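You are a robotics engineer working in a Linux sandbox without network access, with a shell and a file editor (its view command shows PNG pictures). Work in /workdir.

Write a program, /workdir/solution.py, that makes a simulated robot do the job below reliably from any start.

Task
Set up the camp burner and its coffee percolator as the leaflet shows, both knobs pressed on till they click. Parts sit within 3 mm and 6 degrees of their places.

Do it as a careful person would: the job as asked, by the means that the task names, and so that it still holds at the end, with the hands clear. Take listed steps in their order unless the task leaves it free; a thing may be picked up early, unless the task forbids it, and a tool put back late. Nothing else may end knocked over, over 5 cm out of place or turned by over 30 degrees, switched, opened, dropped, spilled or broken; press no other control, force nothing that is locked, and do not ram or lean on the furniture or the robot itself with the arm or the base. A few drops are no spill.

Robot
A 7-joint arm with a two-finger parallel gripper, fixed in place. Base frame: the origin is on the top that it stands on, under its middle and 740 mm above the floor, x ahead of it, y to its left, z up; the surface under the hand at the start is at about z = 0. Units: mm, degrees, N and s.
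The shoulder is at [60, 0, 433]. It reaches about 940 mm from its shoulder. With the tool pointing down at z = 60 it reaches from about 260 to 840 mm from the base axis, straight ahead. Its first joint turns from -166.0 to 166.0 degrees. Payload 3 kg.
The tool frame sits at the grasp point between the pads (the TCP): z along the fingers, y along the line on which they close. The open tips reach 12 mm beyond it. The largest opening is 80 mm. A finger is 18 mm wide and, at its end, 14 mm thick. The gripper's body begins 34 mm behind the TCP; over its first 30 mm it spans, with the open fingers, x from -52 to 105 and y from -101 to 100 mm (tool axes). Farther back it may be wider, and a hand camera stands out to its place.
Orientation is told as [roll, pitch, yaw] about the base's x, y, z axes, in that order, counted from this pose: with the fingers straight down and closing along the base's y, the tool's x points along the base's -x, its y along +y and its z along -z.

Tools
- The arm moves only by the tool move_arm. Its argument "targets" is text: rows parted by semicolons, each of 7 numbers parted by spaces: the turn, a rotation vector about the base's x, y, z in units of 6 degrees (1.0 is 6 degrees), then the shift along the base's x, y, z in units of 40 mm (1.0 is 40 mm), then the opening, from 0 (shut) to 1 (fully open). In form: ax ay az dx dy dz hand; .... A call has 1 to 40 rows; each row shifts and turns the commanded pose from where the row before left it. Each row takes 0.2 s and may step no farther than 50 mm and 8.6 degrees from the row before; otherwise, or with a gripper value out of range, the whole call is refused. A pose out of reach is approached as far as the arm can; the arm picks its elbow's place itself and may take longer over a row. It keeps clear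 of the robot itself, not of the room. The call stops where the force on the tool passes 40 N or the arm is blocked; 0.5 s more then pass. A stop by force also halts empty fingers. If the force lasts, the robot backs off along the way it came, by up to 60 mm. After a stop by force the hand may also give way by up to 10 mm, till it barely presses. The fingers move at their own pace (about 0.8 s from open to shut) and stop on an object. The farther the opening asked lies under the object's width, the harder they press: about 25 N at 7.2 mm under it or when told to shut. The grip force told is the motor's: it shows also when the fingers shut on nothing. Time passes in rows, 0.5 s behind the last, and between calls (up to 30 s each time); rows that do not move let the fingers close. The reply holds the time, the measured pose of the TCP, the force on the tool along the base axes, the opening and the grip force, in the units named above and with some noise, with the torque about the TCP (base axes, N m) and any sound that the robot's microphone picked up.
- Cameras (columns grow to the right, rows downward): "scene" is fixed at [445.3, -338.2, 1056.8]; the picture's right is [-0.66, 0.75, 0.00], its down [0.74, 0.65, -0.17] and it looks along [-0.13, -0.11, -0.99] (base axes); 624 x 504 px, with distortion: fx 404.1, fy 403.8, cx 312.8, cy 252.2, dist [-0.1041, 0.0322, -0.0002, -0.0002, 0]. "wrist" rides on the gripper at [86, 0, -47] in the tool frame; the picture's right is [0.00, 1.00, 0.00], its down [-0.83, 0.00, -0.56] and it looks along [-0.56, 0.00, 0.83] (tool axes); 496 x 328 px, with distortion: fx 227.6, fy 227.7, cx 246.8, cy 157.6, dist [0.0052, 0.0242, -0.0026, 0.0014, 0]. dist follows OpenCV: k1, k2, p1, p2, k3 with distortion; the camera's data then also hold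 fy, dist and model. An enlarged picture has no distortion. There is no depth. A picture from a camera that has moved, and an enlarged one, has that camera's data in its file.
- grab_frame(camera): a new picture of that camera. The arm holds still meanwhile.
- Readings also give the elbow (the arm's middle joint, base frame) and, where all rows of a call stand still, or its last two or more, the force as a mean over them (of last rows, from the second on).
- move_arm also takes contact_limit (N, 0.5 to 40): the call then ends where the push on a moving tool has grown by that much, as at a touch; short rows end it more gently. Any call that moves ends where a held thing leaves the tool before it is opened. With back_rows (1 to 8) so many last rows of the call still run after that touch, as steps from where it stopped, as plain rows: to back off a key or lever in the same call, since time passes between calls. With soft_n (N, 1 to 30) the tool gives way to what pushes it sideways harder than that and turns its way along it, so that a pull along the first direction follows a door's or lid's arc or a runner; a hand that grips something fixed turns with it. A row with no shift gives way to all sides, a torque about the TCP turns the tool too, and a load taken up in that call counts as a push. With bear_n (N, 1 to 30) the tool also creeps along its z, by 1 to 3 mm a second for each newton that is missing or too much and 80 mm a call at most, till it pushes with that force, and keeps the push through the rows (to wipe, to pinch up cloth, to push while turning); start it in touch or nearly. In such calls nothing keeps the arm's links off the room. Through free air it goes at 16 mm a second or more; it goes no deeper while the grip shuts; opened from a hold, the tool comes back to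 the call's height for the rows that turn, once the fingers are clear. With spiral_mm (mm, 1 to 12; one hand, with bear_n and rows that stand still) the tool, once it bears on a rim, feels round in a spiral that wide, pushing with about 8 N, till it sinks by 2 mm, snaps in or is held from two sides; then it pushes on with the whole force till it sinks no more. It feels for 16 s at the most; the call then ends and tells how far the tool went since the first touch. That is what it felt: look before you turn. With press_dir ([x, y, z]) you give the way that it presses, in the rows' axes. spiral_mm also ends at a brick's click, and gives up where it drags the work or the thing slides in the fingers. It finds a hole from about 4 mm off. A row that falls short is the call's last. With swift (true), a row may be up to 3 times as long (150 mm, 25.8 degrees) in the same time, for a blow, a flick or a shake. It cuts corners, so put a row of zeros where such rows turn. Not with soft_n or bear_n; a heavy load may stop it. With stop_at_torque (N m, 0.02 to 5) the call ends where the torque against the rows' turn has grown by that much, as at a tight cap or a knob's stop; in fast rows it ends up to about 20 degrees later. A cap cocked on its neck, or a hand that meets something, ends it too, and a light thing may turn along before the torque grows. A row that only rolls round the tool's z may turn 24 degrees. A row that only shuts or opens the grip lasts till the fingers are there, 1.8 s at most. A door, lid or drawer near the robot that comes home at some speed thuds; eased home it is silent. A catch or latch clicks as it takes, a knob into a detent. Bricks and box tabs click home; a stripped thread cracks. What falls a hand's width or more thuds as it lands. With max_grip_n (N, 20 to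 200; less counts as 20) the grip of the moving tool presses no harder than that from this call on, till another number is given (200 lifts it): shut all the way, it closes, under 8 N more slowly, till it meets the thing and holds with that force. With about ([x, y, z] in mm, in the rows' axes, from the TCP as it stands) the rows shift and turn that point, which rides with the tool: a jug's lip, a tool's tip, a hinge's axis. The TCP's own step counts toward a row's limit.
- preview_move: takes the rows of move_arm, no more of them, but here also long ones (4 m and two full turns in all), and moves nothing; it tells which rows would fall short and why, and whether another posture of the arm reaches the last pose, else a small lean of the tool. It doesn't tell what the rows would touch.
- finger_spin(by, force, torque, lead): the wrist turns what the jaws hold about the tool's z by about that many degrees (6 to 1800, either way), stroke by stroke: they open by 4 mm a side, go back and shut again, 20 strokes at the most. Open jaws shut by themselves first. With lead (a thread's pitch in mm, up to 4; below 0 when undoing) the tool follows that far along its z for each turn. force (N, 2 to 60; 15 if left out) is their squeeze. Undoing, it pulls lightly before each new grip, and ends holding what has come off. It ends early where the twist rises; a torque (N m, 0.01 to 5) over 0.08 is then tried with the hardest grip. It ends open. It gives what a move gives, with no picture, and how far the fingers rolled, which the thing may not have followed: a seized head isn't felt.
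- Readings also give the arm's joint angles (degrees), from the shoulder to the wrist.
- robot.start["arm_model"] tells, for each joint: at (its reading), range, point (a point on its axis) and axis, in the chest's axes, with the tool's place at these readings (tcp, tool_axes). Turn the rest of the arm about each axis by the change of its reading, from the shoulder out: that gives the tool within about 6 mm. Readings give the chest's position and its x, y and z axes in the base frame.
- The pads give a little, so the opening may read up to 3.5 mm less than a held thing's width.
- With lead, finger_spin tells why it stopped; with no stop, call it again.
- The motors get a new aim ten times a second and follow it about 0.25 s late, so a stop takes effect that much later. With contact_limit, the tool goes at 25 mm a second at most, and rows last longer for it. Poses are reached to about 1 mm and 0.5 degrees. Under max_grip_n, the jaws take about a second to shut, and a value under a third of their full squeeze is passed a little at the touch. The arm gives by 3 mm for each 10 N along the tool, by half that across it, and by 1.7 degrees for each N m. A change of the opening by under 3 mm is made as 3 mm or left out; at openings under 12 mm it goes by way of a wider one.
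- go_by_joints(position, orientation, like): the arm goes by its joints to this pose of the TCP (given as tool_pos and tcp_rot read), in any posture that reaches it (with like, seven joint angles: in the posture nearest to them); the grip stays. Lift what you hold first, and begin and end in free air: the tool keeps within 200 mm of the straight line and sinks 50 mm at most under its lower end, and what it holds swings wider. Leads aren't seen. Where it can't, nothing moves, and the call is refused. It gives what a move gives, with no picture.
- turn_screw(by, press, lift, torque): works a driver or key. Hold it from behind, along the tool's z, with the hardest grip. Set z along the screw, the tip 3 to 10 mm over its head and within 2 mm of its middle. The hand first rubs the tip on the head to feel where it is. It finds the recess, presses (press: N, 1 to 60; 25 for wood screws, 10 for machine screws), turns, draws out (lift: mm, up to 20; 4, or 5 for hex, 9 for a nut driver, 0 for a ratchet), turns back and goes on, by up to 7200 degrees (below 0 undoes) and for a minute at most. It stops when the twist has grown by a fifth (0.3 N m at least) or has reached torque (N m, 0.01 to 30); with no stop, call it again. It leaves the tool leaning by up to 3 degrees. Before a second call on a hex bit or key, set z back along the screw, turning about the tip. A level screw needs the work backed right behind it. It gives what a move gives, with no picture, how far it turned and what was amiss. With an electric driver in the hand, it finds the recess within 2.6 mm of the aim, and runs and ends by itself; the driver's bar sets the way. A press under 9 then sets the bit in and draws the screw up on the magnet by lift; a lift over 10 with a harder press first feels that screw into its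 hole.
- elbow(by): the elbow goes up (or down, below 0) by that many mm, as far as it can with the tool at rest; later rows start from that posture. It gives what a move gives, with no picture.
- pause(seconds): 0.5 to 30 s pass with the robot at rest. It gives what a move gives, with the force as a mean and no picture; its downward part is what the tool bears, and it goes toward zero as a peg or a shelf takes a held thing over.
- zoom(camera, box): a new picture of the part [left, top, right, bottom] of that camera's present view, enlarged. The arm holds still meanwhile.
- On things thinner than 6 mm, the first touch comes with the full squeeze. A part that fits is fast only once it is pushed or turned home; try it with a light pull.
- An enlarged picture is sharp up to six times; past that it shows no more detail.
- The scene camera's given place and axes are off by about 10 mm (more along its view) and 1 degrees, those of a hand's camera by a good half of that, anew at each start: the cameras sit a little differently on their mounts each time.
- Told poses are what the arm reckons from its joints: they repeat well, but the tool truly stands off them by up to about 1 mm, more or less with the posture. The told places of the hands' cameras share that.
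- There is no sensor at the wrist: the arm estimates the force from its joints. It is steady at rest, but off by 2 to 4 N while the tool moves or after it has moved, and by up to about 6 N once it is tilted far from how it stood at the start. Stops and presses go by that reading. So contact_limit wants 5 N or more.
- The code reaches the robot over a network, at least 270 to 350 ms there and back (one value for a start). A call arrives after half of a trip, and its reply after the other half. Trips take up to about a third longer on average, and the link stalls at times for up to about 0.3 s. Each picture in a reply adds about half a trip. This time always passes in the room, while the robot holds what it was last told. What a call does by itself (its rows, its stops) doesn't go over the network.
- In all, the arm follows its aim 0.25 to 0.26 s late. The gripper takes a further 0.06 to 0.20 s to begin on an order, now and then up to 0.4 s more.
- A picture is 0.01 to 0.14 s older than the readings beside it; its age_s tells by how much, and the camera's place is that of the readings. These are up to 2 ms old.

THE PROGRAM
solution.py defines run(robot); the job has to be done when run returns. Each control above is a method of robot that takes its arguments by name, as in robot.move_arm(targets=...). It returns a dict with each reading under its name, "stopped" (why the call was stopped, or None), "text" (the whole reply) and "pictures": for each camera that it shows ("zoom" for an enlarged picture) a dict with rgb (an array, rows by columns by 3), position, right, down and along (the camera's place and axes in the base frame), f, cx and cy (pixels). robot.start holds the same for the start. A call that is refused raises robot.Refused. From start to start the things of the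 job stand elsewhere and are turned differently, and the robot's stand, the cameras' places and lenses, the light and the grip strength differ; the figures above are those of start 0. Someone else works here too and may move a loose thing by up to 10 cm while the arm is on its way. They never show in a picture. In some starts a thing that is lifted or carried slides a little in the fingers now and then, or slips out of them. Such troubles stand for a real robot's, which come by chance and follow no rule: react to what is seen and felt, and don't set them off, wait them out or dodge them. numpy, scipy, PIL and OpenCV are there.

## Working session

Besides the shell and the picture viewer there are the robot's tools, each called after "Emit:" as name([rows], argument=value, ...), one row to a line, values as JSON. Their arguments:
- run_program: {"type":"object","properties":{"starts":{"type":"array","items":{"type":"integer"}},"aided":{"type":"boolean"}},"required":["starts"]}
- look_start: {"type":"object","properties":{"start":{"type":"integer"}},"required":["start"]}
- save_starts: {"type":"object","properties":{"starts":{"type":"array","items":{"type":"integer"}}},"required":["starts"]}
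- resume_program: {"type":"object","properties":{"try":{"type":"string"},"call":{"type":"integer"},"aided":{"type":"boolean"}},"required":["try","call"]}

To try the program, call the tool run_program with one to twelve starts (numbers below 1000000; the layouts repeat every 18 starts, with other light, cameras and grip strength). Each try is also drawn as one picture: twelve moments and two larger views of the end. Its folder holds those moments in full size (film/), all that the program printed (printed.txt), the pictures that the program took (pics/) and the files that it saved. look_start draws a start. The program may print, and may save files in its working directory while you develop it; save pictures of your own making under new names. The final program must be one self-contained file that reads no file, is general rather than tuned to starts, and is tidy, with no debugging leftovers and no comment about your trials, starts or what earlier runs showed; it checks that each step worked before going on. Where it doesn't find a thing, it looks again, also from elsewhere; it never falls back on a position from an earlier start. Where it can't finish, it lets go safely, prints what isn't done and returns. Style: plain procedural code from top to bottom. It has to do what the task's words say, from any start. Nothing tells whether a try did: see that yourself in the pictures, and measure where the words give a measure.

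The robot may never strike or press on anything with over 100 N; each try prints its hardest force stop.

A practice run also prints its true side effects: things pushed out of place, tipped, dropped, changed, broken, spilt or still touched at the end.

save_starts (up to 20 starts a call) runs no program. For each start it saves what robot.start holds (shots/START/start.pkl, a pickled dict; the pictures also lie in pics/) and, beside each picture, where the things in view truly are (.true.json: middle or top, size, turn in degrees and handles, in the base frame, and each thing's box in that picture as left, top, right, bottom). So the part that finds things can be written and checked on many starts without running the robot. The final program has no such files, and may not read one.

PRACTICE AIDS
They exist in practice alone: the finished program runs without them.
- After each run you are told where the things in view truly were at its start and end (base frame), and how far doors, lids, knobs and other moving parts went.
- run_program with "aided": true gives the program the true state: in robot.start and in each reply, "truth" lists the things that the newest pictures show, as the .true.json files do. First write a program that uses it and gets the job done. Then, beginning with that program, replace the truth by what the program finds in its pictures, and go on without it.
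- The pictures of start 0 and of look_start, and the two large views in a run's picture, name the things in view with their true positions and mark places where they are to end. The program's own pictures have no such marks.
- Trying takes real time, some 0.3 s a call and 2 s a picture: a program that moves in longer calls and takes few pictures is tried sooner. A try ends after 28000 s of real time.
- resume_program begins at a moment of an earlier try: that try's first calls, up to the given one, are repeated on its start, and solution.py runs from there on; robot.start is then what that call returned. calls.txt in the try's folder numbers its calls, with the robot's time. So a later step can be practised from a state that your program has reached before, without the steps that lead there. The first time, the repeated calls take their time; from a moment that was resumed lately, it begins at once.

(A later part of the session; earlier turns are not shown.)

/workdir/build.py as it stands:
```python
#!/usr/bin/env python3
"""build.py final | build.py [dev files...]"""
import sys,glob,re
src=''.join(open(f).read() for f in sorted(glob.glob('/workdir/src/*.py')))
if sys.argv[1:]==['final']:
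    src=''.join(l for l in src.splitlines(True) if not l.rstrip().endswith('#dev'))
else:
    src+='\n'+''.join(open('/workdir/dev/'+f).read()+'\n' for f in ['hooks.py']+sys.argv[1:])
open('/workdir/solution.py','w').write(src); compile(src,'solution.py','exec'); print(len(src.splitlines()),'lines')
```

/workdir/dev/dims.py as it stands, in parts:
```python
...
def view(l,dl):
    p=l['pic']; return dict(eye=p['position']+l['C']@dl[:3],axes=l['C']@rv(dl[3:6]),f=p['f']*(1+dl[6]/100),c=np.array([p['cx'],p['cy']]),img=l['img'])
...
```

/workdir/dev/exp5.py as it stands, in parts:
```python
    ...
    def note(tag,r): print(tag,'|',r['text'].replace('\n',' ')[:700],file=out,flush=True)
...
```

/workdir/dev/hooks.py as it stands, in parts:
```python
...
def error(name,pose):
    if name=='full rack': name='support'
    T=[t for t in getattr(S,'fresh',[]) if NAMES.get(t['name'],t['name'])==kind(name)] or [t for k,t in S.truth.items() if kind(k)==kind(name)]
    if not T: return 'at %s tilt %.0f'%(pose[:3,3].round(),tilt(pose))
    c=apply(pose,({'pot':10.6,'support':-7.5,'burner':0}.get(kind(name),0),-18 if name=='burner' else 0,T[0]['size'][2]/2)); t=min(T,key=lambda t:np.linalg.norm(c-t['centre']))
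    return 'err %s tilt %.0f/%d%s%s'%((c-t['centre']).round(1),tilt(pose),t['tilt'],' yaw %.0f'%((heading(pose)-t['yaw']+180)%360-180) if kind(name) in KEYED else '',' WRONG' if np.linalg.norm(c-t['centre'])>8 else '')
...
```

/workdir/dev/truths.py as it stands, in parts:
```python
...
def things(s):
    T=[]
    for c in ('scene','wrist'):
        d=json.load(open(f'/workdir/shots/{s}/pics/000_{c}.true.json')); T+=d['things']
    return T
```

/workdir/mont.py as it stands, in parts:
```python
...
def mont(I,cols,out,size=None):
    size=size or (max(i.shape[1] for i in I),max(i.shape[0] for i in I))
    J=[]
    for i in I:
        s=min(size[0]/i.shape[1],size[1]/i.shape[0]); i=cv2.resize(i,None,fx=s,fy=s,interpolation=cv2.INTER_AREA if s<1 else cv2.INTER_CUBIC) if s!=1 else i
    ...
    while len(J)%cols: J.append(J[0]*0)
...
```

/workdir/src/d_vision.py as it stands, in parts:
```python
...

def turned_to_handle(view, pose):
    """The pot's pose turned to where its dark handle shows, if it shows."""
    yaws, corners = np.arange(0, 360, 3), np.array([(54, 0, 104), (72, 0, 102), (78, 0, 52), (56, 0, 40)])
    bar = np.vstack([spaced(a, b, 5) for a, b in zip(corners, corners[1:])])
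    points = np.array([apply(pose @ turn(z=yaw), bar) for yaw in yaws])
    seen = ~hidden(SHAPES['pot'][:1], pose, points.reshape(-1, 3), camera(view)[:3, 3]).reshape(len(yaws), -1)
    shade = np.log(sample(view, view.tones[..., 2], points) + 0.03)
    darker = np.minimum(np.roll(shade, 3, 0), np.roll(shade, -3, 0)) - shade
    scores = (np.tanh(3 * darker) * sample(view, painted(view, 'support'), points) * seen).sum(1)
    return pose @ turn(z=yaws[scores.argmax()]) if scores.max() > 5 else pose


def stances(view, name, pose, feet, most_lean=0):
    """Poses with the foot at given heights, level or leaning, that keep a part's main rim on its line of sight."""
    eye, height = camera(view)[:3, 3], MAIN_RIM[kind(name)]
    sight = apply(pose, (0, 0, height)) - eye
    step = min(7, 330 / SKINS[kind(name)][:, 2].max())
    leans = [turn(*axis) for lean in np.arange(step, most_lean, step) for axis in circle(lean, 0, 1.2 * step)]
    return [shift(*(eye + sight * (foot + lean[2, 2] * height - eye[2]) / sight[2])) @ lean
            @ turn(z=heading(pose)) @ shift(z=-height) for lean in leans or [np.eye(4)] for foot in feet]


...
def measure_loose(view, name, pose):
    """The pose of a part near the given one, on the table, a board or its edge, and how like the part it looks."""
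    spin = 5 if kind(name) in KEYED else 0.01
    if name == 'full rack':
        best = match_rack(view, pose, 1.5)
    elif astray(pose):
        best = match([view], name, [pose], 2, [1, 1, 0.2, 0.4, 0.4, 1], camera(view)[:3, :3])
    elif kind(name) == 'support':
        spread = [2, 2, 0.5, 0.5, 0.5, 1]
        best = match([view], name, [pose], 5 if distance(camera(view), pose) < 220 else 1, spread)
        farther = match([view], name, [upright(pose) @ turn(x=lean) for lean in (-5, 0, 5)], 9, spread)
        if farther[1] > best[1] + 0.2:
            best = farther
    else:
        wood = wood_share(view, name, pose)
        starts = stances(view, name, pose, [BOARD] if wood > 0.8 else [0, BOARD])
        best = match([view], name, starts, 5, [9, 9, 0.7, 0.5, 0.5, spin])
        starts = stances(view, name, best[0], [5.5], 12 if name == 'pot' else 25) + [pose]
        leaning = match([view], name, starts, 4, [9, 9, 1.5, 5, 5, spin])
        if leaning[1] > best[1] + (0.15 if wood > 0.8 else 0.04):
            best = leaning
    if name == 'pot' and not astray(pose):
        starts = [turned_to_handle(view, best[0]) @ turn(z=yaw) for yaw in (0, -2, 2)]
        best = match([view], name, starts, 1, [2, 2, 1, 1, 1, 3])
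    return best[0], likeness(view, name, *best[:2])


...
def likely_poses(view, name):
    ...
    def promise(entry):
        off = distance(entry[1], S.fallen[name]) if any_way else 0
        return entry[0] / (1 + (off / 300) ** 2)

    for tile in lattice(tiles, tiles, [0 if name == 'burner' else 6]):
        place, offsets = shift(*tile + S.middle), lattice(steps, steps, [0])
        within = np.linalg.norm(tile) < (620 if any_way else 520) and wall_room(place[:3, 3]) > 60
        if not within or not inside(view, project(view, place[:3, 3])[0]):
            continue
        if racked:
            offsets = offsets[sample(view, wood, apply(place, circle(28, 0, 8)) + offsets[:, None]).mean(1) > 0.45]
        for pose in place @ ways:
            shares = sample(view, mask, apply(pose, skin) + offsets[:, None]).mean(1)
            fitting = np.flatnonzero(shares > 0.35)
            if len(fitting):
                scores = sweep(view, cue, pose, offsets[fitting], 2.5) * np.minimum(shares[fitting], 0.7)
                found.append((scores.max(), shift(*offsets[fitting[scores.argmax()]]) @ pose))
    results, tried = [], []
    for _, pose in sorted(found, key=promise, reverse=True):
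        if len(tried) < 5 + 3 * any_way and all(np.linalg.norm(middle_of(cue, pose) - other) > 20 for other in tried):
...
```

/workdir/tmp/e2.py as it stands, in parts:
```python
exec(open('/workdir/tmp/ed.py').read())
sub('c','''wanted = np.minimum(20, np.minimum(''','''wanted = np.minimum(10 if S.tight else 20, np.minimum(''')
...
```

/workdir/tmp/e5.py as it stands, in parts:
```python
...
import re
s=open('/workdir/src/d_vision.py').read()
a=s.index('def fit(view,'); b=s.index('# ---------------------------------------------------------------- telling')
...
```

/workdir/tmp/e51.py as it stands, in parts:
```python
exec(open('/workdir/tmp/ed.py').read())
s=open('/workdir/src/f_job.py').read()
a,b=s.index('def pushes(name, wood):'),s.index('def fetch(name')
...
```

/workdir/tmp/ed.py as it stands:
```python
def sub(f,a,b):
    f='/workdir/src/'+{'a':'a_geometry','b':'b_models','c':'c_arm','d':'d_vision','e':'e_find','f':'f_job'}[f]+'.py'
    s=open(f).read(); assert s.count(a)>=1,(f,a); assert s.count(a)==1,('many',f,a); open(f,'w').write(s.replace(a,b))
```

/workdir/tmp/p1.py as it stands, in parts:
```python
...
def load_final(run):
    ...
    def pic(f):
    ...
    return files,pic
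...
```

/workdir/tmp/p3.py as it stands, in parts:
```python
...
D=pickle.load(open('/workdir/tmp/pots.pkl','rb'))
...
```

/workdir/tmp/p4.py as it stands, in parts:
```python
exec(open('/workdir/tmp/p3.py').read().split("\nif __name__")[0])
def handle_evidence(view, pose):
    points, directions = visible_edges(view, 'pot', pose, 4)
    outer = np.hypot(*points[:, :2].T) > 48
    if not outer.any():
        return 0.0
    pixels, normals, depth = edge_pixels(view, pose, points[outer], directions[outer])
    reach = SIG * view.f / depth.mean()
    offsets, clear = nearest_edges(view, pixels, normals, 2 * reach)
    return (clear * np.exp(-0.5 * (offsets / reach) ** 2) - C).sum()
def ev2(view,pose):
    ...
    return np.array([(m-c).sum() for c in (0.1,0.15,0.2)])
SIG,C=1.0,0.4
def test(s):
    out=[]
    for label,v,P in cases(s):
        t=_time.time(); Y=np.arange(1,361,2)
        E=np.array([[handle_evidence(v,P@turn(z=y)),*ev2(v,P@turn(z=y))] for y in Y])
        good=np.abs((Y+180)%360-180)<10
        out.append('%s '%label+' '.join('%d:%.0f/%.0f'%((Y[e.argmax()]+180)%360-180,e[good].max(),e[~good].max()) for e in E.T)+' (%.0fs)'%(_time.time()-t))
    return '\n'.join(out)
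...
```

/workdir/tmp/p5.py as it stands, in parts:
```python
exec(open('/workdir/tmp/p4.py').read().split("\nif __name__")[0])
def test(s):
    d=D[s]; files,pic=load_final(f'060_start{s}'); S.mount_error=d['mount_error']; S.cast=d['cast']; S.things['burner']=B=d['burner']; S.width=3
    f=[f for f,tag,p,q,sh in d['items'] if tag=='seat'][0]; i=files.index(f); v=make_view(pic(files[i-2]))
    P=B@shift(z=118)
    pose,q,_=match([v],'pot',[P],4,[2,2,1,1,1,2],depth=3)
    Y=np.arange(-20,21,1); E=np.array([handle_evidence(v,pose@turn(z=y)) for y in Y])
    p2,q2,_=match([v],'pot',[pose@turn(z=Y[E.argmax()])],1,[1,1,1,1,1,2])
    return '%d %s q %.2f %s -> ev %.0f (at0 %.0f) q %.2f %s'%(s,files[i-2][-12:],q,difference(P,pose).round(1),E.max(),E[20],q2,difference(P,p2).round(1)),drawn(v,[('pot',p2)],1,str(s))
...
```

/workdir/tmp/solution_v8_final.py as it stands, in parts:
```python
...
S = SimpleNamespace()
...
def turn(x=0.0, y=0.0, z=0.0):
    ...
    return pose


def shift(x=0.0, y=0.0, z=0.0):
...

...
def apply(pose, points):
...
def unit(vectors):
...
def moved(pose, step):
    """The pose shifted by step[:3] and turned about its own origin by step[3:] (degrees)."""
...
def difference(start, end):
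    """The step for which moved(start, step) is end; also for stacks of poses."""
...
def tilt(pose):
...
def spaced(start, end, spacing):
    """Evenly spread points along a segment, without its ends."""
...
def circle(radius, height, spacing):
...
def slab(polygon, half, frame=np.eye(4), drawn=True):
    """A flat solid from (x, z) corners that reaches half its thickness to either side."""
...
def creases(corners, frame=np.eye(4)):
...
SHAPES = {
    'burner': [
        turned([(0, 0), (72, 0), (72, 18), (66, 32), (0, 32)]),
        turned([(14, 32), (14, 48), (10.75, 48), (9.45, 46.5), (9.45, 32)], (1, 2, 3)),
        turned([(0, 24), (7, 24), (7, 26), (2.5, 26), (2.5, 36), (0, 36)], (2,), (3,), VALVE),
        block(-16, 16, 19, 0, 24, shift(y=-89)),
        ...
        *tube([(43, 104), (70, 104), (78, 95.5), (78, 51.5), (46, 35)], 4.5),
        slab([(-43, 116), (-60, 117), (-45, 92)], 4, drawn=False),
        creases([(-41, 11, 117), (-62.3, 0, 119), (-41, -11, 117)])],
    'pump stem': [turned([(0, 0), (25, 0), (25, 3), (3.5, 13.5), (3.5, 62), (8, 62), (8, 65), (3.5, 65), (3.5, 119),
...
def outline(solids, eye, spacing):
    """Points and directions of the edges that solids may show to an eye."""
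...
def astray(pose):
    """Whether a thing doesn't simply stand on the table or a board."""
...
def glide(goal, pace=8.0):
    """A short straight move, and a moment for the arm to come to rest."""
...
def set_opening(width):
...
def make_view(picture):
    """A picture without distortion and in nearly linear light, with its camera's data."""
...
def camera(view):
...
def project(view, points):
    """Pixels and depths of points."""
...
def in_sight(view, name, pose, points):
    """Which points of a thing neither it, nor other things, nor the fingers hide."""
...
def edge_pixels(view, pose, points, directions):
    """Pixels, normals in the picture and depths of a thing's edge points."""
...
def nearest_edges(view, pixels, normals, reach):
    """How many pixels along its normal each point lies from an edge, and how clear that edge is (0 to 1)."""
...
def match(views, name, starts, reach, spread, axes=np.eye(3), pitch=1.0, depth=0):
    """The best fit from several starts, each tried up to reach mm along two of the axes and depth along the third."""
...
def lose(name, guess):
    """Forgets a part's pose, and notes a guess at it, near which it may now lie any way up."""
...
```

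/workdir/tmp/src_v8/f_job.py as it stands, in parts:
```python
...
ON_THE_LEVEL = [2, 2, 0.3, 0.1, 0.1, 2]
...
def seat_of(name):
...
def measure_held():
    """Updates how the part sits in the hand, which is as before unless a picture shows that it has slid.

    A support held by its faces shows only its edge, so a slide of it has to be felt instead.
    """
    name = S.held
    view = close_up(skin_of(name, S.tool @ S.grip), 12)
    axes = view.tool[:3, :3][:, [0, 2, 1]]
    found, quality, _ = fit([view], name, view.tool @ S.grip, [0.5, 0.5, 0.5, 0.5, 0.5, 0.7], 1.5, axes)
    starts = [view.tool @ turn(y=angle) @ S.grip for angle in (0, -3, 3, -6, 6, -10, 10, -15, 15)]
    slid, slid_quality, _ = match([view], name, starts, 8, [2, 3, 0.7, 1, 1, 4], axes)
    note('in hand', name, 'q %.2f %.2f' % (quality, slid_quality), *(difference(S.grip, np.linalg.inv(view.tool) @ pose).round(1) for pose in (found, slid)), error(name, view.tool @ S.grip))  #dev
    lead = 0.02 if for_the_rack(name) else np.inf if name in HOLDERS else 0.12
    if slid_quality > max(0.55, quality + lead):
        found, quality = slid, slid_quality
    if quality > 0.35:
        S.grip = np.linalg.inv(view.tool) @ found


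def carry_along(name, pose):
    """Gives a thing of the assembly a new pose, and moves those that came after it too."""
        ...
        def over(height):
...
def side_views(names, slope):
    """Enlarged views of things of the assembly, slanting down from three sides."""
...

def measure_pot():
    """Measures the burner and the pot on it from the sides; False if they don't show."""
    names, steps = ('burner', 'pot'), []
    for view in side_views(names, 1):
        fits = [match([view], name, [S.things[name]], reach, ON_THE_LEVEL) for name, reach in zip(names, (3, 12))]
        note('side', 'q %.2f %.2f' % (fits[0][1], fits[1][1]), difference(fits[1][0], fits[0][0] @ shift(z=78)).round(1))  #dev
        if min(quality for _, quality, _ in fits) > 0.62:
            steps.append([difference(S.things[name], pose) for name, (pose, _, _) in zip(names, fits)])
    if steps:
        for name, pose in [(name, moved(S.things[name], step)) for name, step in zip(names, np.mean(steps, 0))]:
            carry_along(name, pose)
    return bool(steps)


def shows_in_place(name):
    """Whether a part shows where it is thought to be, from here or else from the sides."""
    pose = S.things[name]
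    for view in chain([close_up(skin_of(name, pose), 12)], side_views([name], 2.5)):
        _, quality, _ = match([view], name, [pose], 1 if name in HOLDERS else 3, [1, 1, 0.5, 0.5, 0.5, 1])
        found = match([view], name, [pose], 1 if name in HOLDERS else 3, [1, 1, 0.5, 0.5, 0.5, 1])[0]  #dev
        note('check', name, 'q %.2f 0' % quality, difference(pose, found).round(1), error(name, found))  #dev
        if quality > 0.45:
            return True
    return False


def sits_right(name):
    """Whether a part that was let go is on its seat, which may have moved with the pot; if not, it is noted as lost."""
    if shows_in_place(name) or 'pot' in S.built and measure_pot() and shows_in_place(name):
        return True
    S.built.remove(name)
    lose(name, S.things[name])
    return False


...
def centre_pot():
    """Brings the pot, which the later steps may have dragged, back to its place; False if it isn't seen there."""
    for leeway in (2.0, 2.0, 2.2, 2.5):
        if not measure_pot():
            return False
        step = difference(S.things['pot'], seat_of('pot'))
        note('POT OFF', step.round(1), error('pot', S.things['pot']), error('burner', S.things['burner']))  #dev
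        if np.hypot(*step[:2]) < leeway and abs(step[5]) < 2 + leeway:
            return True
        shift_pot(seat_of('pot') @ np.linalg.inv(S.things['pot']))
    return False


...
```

View /workdir/tmp/m.png

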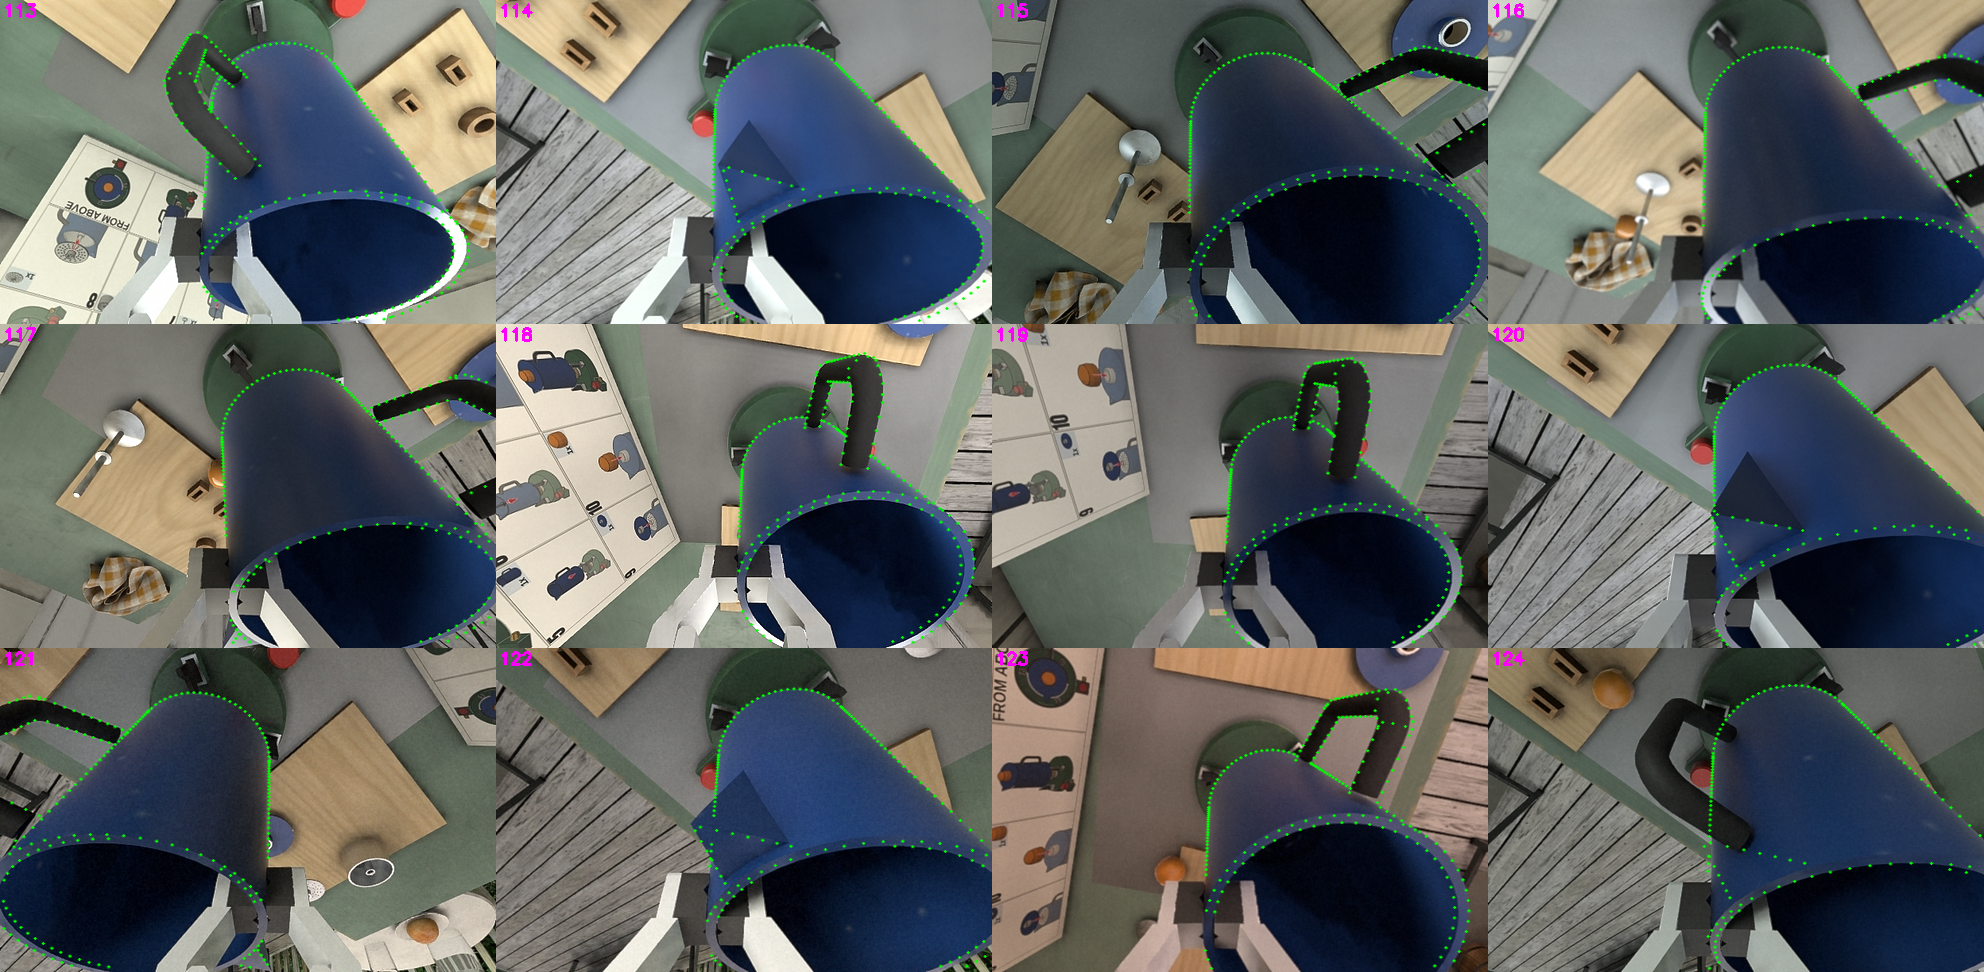

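```bash
cd /workdir && cat > tmp/p6.py <<'EOF'
exec(open('/workdir/tmp/p4.py').read().split("\nif __name__")[0])
from scipy.optimize import minimize
V=[]
for s,back in ((114,2),(120,2),(122,2),(113,None),(115,None),(118,None),(121,None),(123,None)):
    d=D[s]; files,pic=load_final(f'060_start{s}'); S.mount_error=d['mount_error']; S.things['burner']=B=d['burner']; S.width=3
    if back:
        f=[f for f,tag,p,q,sh in d['items'] if tag=='seat'][0]; v=make_view(pic(files[files.index(f)-2])); P=B@shift(z=118)
    else: v=make_view(pic(files[-2])); P=B@shift(z=78)
    pose,q,_=match([v],'pot',[P],4,[2,2,1,1,1,2],depth=3)
    Y=np.arange(-20,21,1); E=np.array([handle_evidence(v,pose@turn(z=y)) for y in Y])
    v.told=camera(v); V.append((v,pose@turn(z=Y[E.argmax()])))
S.mount_error=np.eye(4); S.things={}
def spout(x):
    bx,by,bz,tx,tz,ax,az=x[:7]
    return [((bx,by,bz),(tx,0,tz)),((bx,-by,bz),(tx,0,tz)),((bx,by,bz),(ax,0,az)),((bx,-by,bz),(ax,0,az)),((tx,0,tz),(ax,0,az))]
def res(x,reach):
    R=[]
    for (v,p),y in zip(V,x[7:]):
        for a,b in spout(x):
            a,b=np.array(a),np.array(b); pts=a+np.linspace(.12,.88,8)[:,None]*(b-a)
            px,n,_=edge_pixels(v,p@turn(z=y),pts,np.tile(unit(b-a),(8,1))); o,c=nearest_edges(v,px,n,reach); R.append((c*np.exp(-.5*(o/(reach/2.5))**2)).sum())
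    return -sum(R)
x=np.array([-41,11,117,-62.3,119,-44,88]+[0]*len(V),float)
x[6]=min(np.arange(76,100,1.),key=lambda z:res(np.r_[x[:6],z,x[7:]],5))
for reach in (6,3): x=minimize(res,x,args=(reach,),method='Powell',bounds=[(a-2,a+2) for a in x],options=dict(maxiter=3,xtol=.05)).x; print(x.round(1),res(x,reach))
I=[]
for (v,p),y in zip(V,x[7:]):
    im=cv2.resize(v.rgb[:,:,::-1].copy(),None,fx=3,fy=3,interpolation=cv2.INTER_CUBIC)
    for a,b in spout(x):
        for q in project(v,apply(p@turn(z=y),spaced(np.array(a),np.array(b),3)))[0]: cv2.circle(im,tuple(np.round(q*3+1).astype(int)),1,(0,255,0),-1)
    c=(project(v,apply(p,(-48,0,105)))[0]*3).astype(int); I.append(im[max(0,c[1]-170):c[1]+170,c[0]-170:c[0]+170])
mont(I,4,'/workdir/tmp/m.png')
EOF
time python3 tmp/p6.py 2>&1 | grep -v -i warn
```

```text
[-42.2  10.5 117.1 -63.8 118.9 -46.   79.    0.3  -0.4   0.1   1.4  -1.1   0.3   1.    1.4] -189.7334
[-42.4  10.6 116.8 -63.3 119.  -46.9  77.4   0.5  -0.5   0.2   1.9  -1.4  -0.5   0.5   1.4] -155.66086
real	0m14.943s
user	0m14.668s
sys	0m0.252s
```

View /workdir/tmp/m.png

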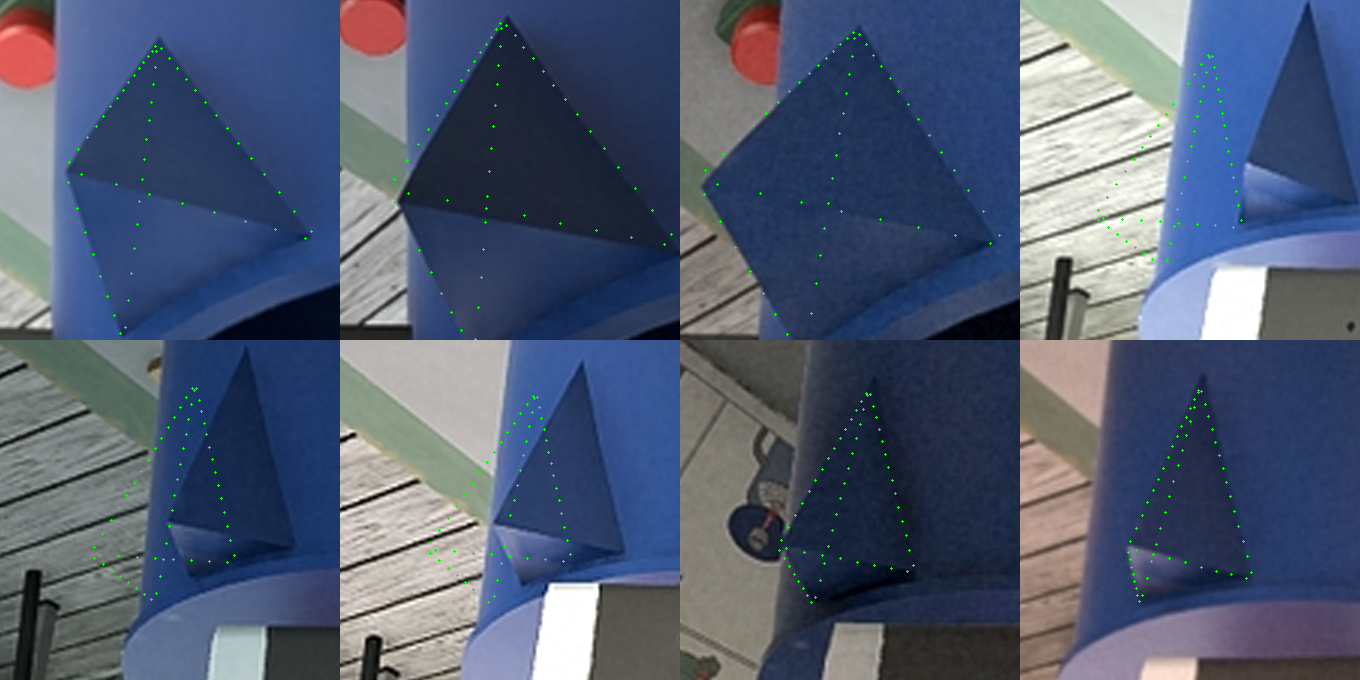

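```bash
cd /workdir && python3 - <<'EOF'
exec(open('/workdir/tmp/ed.py').read())
sub('b',"""        slab([(-43, 116), (-60, 117), (-45, 92)], 4, drawn=False),
        creases([(-41, 11, 117), (-62.3, 0, 119), (-41, -11, 117)])],""","""        slab([(-43, 116), (-59, 117), (-44, 82)], 1.5, drawn=False),
        *[creases([(-42, side, 117), (-62.8, 0, 119), (-45, 0, 76)]) for side in (-10.6, 10.6)]],""")
EOF
python3 - <<'EOF'
s=open('/workdir/tmp/p4.py').read()
a=s.index('def handle_evidence'); b=s.index('def ev2')
s=s[:a]+'''def handle_evidence(view, pose):
    points, directions = outline(SHAPES['pot'][1:], apply(np.linalg.inv(pose), camera(view)[:3, 3]), 2.5)
    seen = in_sight(view, 'pot', pose, apply(pose, points))
    pixels, normals, depth = edge_pixels(view, pose, points, directions)
    per_mm = view.f / np.median(depth)
    offsets, clear = nearest_edges(view, pixels, normals, 2 * per_mm)
    return (clear * np.exp(-0.5 * (offsets / per_mm) ** 2) - C) @ seen
'''+s[b:]
s=s.replace("[[handle_evidence(v,P@turn(z=y)),*ev2(v,P@turn(z=y))]","[[handle_evidence(v,P@turn(z=y))]")
open('/workdir/tmp/p4.py','w').write(s)
EOF
time python3 tmp/p6.py 2>&1 | grep -v -i warn
```

```text
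[-41.8  10.7 117.1 -62.3 119.1 -45.6  74.5   0.2   0.1   0.    0.    0.1   0.2  -1.7   0. ] -241.43372
[-41.7  10.7 117.  -62.2 118.8 -45.5  73.8   0.5   0.2   0.2  -0.    0.2   0.3  -1.8   0.1] -214.50526
real	0m10.301s
user	0m10.108s
sys	0m0.192s
```

View /workdir/tmp/m.png

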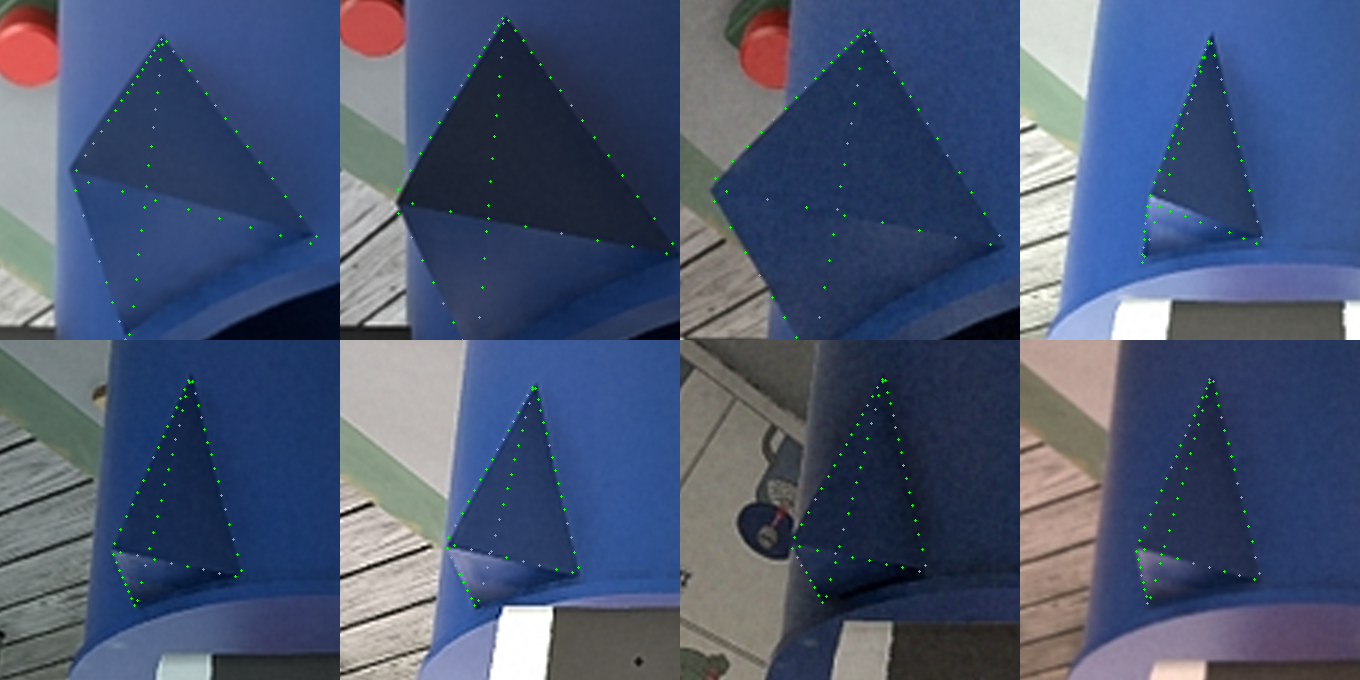

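```bash
cd /workdir && python3 - <<'EOF'
exec(open('/workdir/tmp/ed.py').read())
sub('b',"*[creases([(-42, side, 117), (-62.8, 0, 119), (-45, 0, 76)]) for side in (-10.6, 10.6)]],","*[creases([(-41.8, side, 117), (-62.3, 0, 119), (-45.5, 0, 74)]) for side in (-10.7, 10.7)]],")
s=open('src/d_vision.py').read()
a=s.index('def turned_to_handle'); b=s.index('def stances')
s=s[:a]+'''def handle_evidence(view, pose):
    """By how much the edges of the pot's handle and spout that a view shows outweigh those that it lacks."""
    points, directions = outline(SHAPES['pot'][1:], apply(np.linalg.inv(pose), camera(view)[:3, 3]), 2.5)
    pixels, normals, depth = edge_pixels(view, pose, points, directions)
    per_mm = view.f / np.median(depth)
    offsets, clear = nearest_edges(view, pixels, normals, 2 * per_mm)
    return (clear * np.exp(-0.5 * (offsets / per_mm) ** 2) - 0.3) @ in_sight(view, 'pot', pose, apply(pose, points))


def match_handle(views, pose, spread):
    """The best fit of the pot, turned about its axis to where its handle and spout show; in doubt it stays."""
    yaws = np.arange(-180, 180, 2)
    scores = [sum(handle_evidence(view, pose @ turn(z=yaw)) for view in views) - min(abs(yaw) / 4, 5) for yaw in yaws]
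    return match(views, 'pot', [pose @ turn(z=yaws[np.argmax(scores)] + more) for more in (0, -1, 1)], 2, spread)


'''+s[b:]
open('src/d_vision.py','w').write(s)
sub('d',"""    if name == 'pot' and not astray(pose):
        starts = [turned_to_handle(view, best[0]) @ turn(z=yaw) for yaw in (0, -2, 2)]
        best = match([view], name, starts, 1, [2, 2, 1, 1, 1, 3])
""","""    if name == 'pot' and tilt(pose) < 26:
        best = match_handle([view], best[0], [2, 2, 1, 1, 1, 3])
""")
sub('f',"""        found, quality = slid, slid_quality
    if quality > 0.35:""","""        found, quality = slid, slid_quality
    if name == 'pot':
        found, quality, _ = match_handle([view], found, [1, 1, 0.5, 0.5, 0.5, 2])
    if quality > 0.35:""")
sub('f',"""            continue
        glide(over(clear + 22))""","""            continue
        if np.abs(difference(S.aim, over(clear + 30))).max() > 25:
            continue
        glide(over(clear + 22))""")
s=open('src/f_job.py').read()
a=s.index('def measure_pot'); b=s.index('def shows_in_place')
s=s[:a]+'''def measure_pot():
    """Measures the burner and the pot on it from the sides; False if they don't show."""
    set_opening(80)
    names, steps = ('burner', 'pot'), []
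    views = list(side_views(names, 1))
    if not views:
        return False
    pot = match(views, 'pot', [S.things['pot']], 12, ON_THE_LEVEL)[0]
    poses = S.things['burner'], match_handle(views, pot, ON_THE_LEVEL)[0]
    for view in views:
        fits = [match([view], name, [pose], 3, ON_THE_LEVEL) for name, pose in zip(names, poses)]
        note('side', 'q %.2f %.2f' % (fits[0][1], fits[1][1]), difference(fits[1][0], fits[0][0] @ shift(z=78)).round(1))  #dev
        if min(quality for _, quality, _ in fits) > 0.58:
            steps.append([difference(pose, found) for pose, (found, _, _) in zip(poses, fits)])
    for name, pose, step in zip(names, poses, np.mean(steps, 0)) if steps else []:
        carry_along(name, moved(pose, step))
    return bool(steps)


def pot_miss():
    """How far the pot is off its place, in mm or in twos of degrees."""
    step = difference(S.things['pot'], seat_of('pot'))
    note('POT OFF', step.round(1), error('pot', S.things['pot']), error('burner', S.things['burner']))  #dev
    return max(np.hypot(*step[:2]), abs(step[5]) / 2)


'''+s[b:]
open('src/f_job.py','w').write(s)
sub('f',"""    if shows_in_place(name) or 'pot' in S.built and measure_pot() and shows_in_place(name):
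        return True
    S.built.remove(name)
    lose(name, S.things[name])
    return False
""","""    if name == 'pot' and measure_pot():
        in_place = pot_miss() < 5
    else:
        in_place = shows_in_place(name) or 'pot' in S.built[:-1] and measure_pot() and shows_in_place(name)
    if not in_place:
        S.built.remove(name)
        lose(name, S.things[name])
    return in_place
""")
sub('f',"""    for leeway in (2.0, 2.0, 2.2, 2.5):
        if not measure_pot():
            return False
        step = difference(S.things['pot'], seat_of('pot'))
        note('POT OFF', step.round(1), error('pot', S.things['pot']), error('burner', S.things['burner']))  #dev
        if np.hypot(*step[:2]) < leeway and abs(step[5]) < 2 + leeway:
            return True
        shift_pot""","""    for leeway in (1.4, 1.5, 1.8, 2.2, 2.6):
        miss = pot_miss() if measure_pot() else np.inf
        if not leeway < miss < 15:
            return miss <= leeway
        shift_pot""")
EOF
sed -i 's/^SIG,C=1.0,0.4/SIG,C=1.0,0.3/' tmp/p4.py; python3 tmp/p4.py 2>&1 | grep -v -i warn | sed 's/ (.*//' | tr '\n' ' '; echo; python3 tmp/p3.py 100 2>&1 | grep -v -i warn | sed 's/ ([0-9]*s)//g; s/xy//g'
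```

```text
113/029 -1:51/18 113/037 -1:42/5 113/153 1:33/8 113/158 1:50/16 114/029 -1:44/5 114/228 -1:27/3 114/233 1:36/7 115/028 1:29/13 115/233 -1:30/18 115/238 -1:64/25 116/028 -1:62/22 116/262 -1:35/6 116/267 -1:44/16 116/271 -1:96/12 116/276 -1:75/17 117/029 1:43/12 117/229 -1:33/3 117/234 -1:57/22 118/028 -1:49/13 118/232 1:23/3 118/237 -1:59/14 119/029 -1:35/18 119/228 -1:26/2 119/233 -1:61/15 120/029 1:63/15 120/231 1:40/4 120/236 1:48/15 121/029 -1:46/19 121/033 -1:13/7 121/260 -1:23/7 121/265 -1:46/16 122/035 1:49/16 122/267 1:30/10 122/272 1:44/10 123/028 -1:83/20 123/235 -1:29/14 123/239 -1:59/12 124/028 -1:65/2 124/223 -1:28/6 124/228 -1:38/8 d124/9 -1:52/4 d124/69 -1:22/5 d124/70 -1:22/4 d124/79 1:40/11 d124/80 1:25/7 d124/82 1:35/10 d124/98 1:33/10 d124/99 1:57/6 d124/100 1:62/25 d113/9 1:53/14 d113/44 1:38/7 d113/45 1:42/20 d113/47 -1:37/21 d113/67 -1:28/6 d113/68 1:42/7 d114/9 -1:48/2 d114/63 -1:41/1 d114/64 1:34/9 d117/9 -1:44/13 d117/63 1:28/3 d117/64 -1:54/18 
113/029 0.82 0.1 t0 y0.1 | 113/037 0.35 2.0 t1 y0.3 | 113/153 0.91 0.1 t0 y0.1 | 113/158 0.68 2.2 t1 y-0.3
114/029 0.90 0.1 t0 y-0.4 | 114/228 0.90 0.4 t0 y-0.4 | 114/233 0.69 0.6 t1 y-0.2
115/028 0.86 0.1 t0 y-0.1 | 115/233 0.93 0.2 t0 y-0.1 | 115/238 0.72 0.2 t0 y-0.2
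116/028 0.84 0.2 t0 y-0.3 | 116/262 0.91 0.1 t0 y-0.5 | 116/267 0.62 0.4 t0 y-0.5 | 116/271 0.70 0.1 t0 y-0.5 | 116/276 0.66 1.4 t0 y-0.4
117/029 0.88 0.1 t0 y-0.1 | 117/229 0.94 0.2 t0 y-0.1 | 117/234 0.68 0.1 t0 y0.0
118/028 0.95 0.3 t1 y-0.3 | 118/232 0.93 0.2 t0 y-0.0 | 118/237 0.71 0.1 t0 y-0.3
119/029 0.89 0.1 t0 y-0.0 | 119/228 0.92 0.4 t0 y0.0 | 119/233 0.68 0.7 t1 y-0.1
120/029 0.87 0.0 t0 y0.5 | 120/231 0.90 0.4 t0 y0.5 | 120/236 0.71 0.1 t0 y0.5
121/029 0.89 0.1 t0 y-0.1 | 121/033 0.89 0.1 t0 y0.1 | 121/260 0.92 0.3 t0 y-0.2 | 121/265 0.71 0.0 t0 y-0.1
122/035 0.87 0.0 t0 y0.1 | 122/267 0.89 0.1 t0 y0.1 | 122/272 0.69 0.1 t0 y0.2
123/028 0.87 0.4 t0 y-0.7 | 123/235 0.94 0.1 t0 y-0.4 | 123/239 0.74 0.0 t1 y-0.6
124/028 0.80 0.1 t0 y-0.3 | 124/223 0.88 0.1 t0 y-0.3 | 124/228 0.60 0.8 t1 y-0.9
d124/9 0.80 1.1 t0 y-0.2 | d124/69 0.86 1.9 t0 y-0.2 | d124/70 0.61 1.8 t1 y-0.6 | d124/79 0.89 1.4 t0 y0.6 | d124/80 0.63 0.9 t1 y0.2 | d124/82 0.88 1.1 t0 y0.3 | d124/98 0.86 1.0 t0 y0.3 | d124/99 0.57 1.2 t0 y0.6 | d124/100 0.67 0.5 t0 y0.3
d113/9 0.81 0.4 t0 y0.2 | d113/44 0.92 1.2 t0 y0.2 | d113/45 0.69 1.9 t1 y-0.3 | d113/47 0.85 0.7 t0 y0.0 | d113/67 0.91 0.8 t0 y-0.1 | d113/68 0.59 2.7 t1 y-0.1
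d114/9 0.90 0.8 t0 y-0.4 | d114/63 0.89 1.4 t0 y-0.4 | d114/64 0.68 0.5 t0 y-0.3
d117/9 0.88 1.1 t0 y0.0 | d117/63 0.94 0.8 t0 y-0.0 | d117/64 0.69 0.5 t0 y0.1
```

```bash
cd /workdir && cat resume.py; grep -n -E 'check support 3' runs/061_start11[347]/log.txt runs/061_start124/log.txt | cut -c1-80
```

```text
#!/usr/bin/env python3
"""resume.py RUN CALL 'code' [RUN CALL 'code' ...] : builds solution.py that restores the state saved before call CALL+1 and runs code (case chosen by tool position)"""
import sys,pickle,zlib,base64,os
out='@guarded\ndef run(robot):\n    places=[]\n'; body=''
A=sys.argv[1:]
for i in range(0,len(A),3):
    run,call,code=A[i],int(A[i+1]),A[i+2]
    st=pickle.load(open(f'/workdir/runs/{run}/log.pkl','rb'))['states'][call]
    blob=base64.b64encode(zlib.compress(st)).decode(); d=pickle.loads(st); print(run,call,d['tool'][:3,3].round(),d['held'],d['built'][-1],list(d['fallen']))
    out+='    places.append(%r)\n'%d['tool'][:3,3].tolist()
    body+='    if case==%d:\n        restore(robot,%r)\n'%(i//3,blob)+''.join('        '+l+'\n' for l in code.splitlines())
out+="    case=np.linalg.norm(np.subtract(places,robot.start.get('tool_pos',0)),axis=1).argmin()\n"+body+'    finish()\n'
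open('/workdir/dev/resumed.py','w').write(out)
os.system('/workdir/build.py resumed.py')
runs/061_start113/log.txt:146: 414.6  452 c213 p65 check support 3 q 0.78 0 [-0.
runs/061_start114/log.txt:139: 388.5  439 c197 p61 check support 3 q 0.92 0 [ 0.
runs/061_start117/log.txt:139: 384.0  432 c199 p61 check support 3 q 0.72 0 [ 0.
runs/061_start124/log.txt:215: 686.3  831 c293 p96 check support 3 q 0.72 0 [ 0.
```

```bash
cd /workdir && REST='ok=all(install(n) for n in STEPS[STEPS.index("pot"):]); print(ok, ok and finish_off()); rise(60)'
SPOIL='seat0=seat; right=SEATS["pot"]
def spoiled(name):
    if name=="pot" and errs: SEATS["pot"]=(right[0],right[1]@errs.pop(0),*right[2:])
    r=seat0(name); SEATS["pot"]=right; return r
globals()["seat"]=spoiled'
python3 resume.py 061_start114 197 "g0=grasp; todo=[1]
def g(name,hold):
    r=g0(name,hold)
    if r and todo: todo.pop(); S.grip=S.grip@turn(z=150)
    return r
globals()['grasp']=g
errs=[shift(-2,2)@turn(z=-7)]
$SPOIL
$REST" 061_start117 199 "errs=[turn(z=40),shift(2.5,0)@turn(z=8)]
$SPOIL
$REST"
```

```text
2089 lines
061_start114 197 [ 498. -211.  124.] None support 3 []
061_start117 199 [ 208. -436.  125.] None support 3 []
```

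Emit:
resume_program(try="061_start114", call=197, aided=true)

```text
start 114: the program ran to its end; ended at 885 s after 212 calls; force stops 0; side effects: none; picture: runs/062_start114/film.png
truly, at the start (base frame, mm): camp burner middle [454.0, -203.0, 24.0], turned 0.0 degrees; burner head middle [223.0, -310.0, 23.0], turned 0.0 degrees; burner cap middle [156.0, -205.0, 16.0], turned -4.0 degrees; pot support middle [300.0, -320.0, 35.0], turned 0.0 degrees; pot support middle [300.0, -270.0, 35.0], turned 0.0 degrees; pot support middle [300.0, -220.0, 35.0], turned 0.0 degrees; coffee pot middle [666.0, -134.0, 68.0], turned 28.0 degrees; pump stem middle [220.0, -59.0, 64.0], turned -84.0 degrees; coffee basket middle [801.0, -204.0, 27.0], turned -2.0 degrees; spreader plate middle [824.0, -335.0, 14.0], turned -78.0 degrees; pot lid middle [602.0, -303.0, 19.0], turned -88.0 degrees; gas knob middle [369.0, -352.0, 12.0], turned 105.0 degrees; lid knob middle [342.0, -169.0, 21.0], turned -106.0 degrees; burner board middle [243.0, -220.0, 12.0], turned 0.0 degrees
truly, at the end (base frame, mm): camp burner middle [454.0, -203.0, 24.0], turned 0.0 degrees; pot support middle [492.0, -207.0, 61.0], turned -30.0 degrees; pot support middle [416.0, -208.0, 61.0], turned -150.0 degrees; pot support middle [453.0, -141.0, 61.0], turned 90.0 degrees; coffee pot middle [465.0, -185.0, 138.0], turned 0.0 degrees; pot lid middle [454.0, -184.0, 203.0], turned -104.0 degrees; gas knob middle [453.0, -275.0, 34.0], turned -165.0 degrees; lid knob middle [454.0, -184.0, 215.0], turned -152.0 degrees; percolator leaflet middle [381.0, 90.0, 133.0], turned 5.0 degrees; burner board middle [243.0, -220.0, 12.0], turned 0.0 degrees; coffee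 pot board middle [709.0, -206.0, 4.0], turned -2.0 degrees
True True
```

Emit:
resume_program(try="061_start117", call=199, aided=true)

```text
start 117: the program ran to its end; ended at 1171 s after 264 calls; force stops 0; side effects: none; picture: runs/063_start117/film.png
truly, at the start (base frame, mm): camp burner middle [199.0, -480.0, 24.0], turned 88.0 degrees; burner head middle [123.0, -719.0, 21.0], turned 3.0 degrees; burner cap middle [75.0, -800.0, 13.0], turned -27.0 degrees; pot support middle [320.0, -650.0, 35.0], turned 90.0 degrees; pot support middle [270.0, -650.0, 35.0], turned 90.0 degrees; pot support middle [220.0, -650.0, 35.0], turned 90.0 degrees; coffee pot middle [150.0, -293.0, 68.0], turned 120.0 degrees; pump stem middle [94.0, -633.0, 68.0], turned -150.0 degrees; coffee basket middle [215.0, -156.0, 27.0], turned 90.0 degrees; spreader plate middle [311.0, -143.0, 14.0], turned -101.0 degrees; pot lid middle [341.0, -315.0, 19.0], turned 141.0 degrees; gas knob middle [266.0, -799.0, 16.0], turned 69.0 degrees; lid knob middle [221.0, -595.0, 21.0], turned -24.0 degrees; percolator leaflet middle [-119.0, -488.0, 133.0], turned 87.0 degrees; coffee pot board middle [220.0, -248.0, 4.0], turned 90.0 degrees
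truly, at the end (base frame, mm): camp burner middle [199.0, -480.0, 24.0], turned 88.0 degrees; pot support middle [199.0, -518.0, 61.0], turned -62.0 degrees; pot support middle [137.0, -479.0, 61.0], turned 178.0 degrees; coffee pot middle [181.0, -467.0, 138.0], turned 88.0 degrees; pot lid middle [181.0, -477.0, 203.0], turned 61.0 degrees; gas knob middle [271.0, -482.0, 34.0], turned -38.0 degrees; lid knob middle [181.0, -477.0, 215.0], turned -1.0 degrees; percolator leaflet middle [-119.0, -488.0, 133.0], turned 87.0 degrees; burner board middle [220.0, -707.0, 12.0], turned 90.0 degrees; coffee pot board middle [220.0, -248.0, 4.0], turned 90.0 degrees
True True
```

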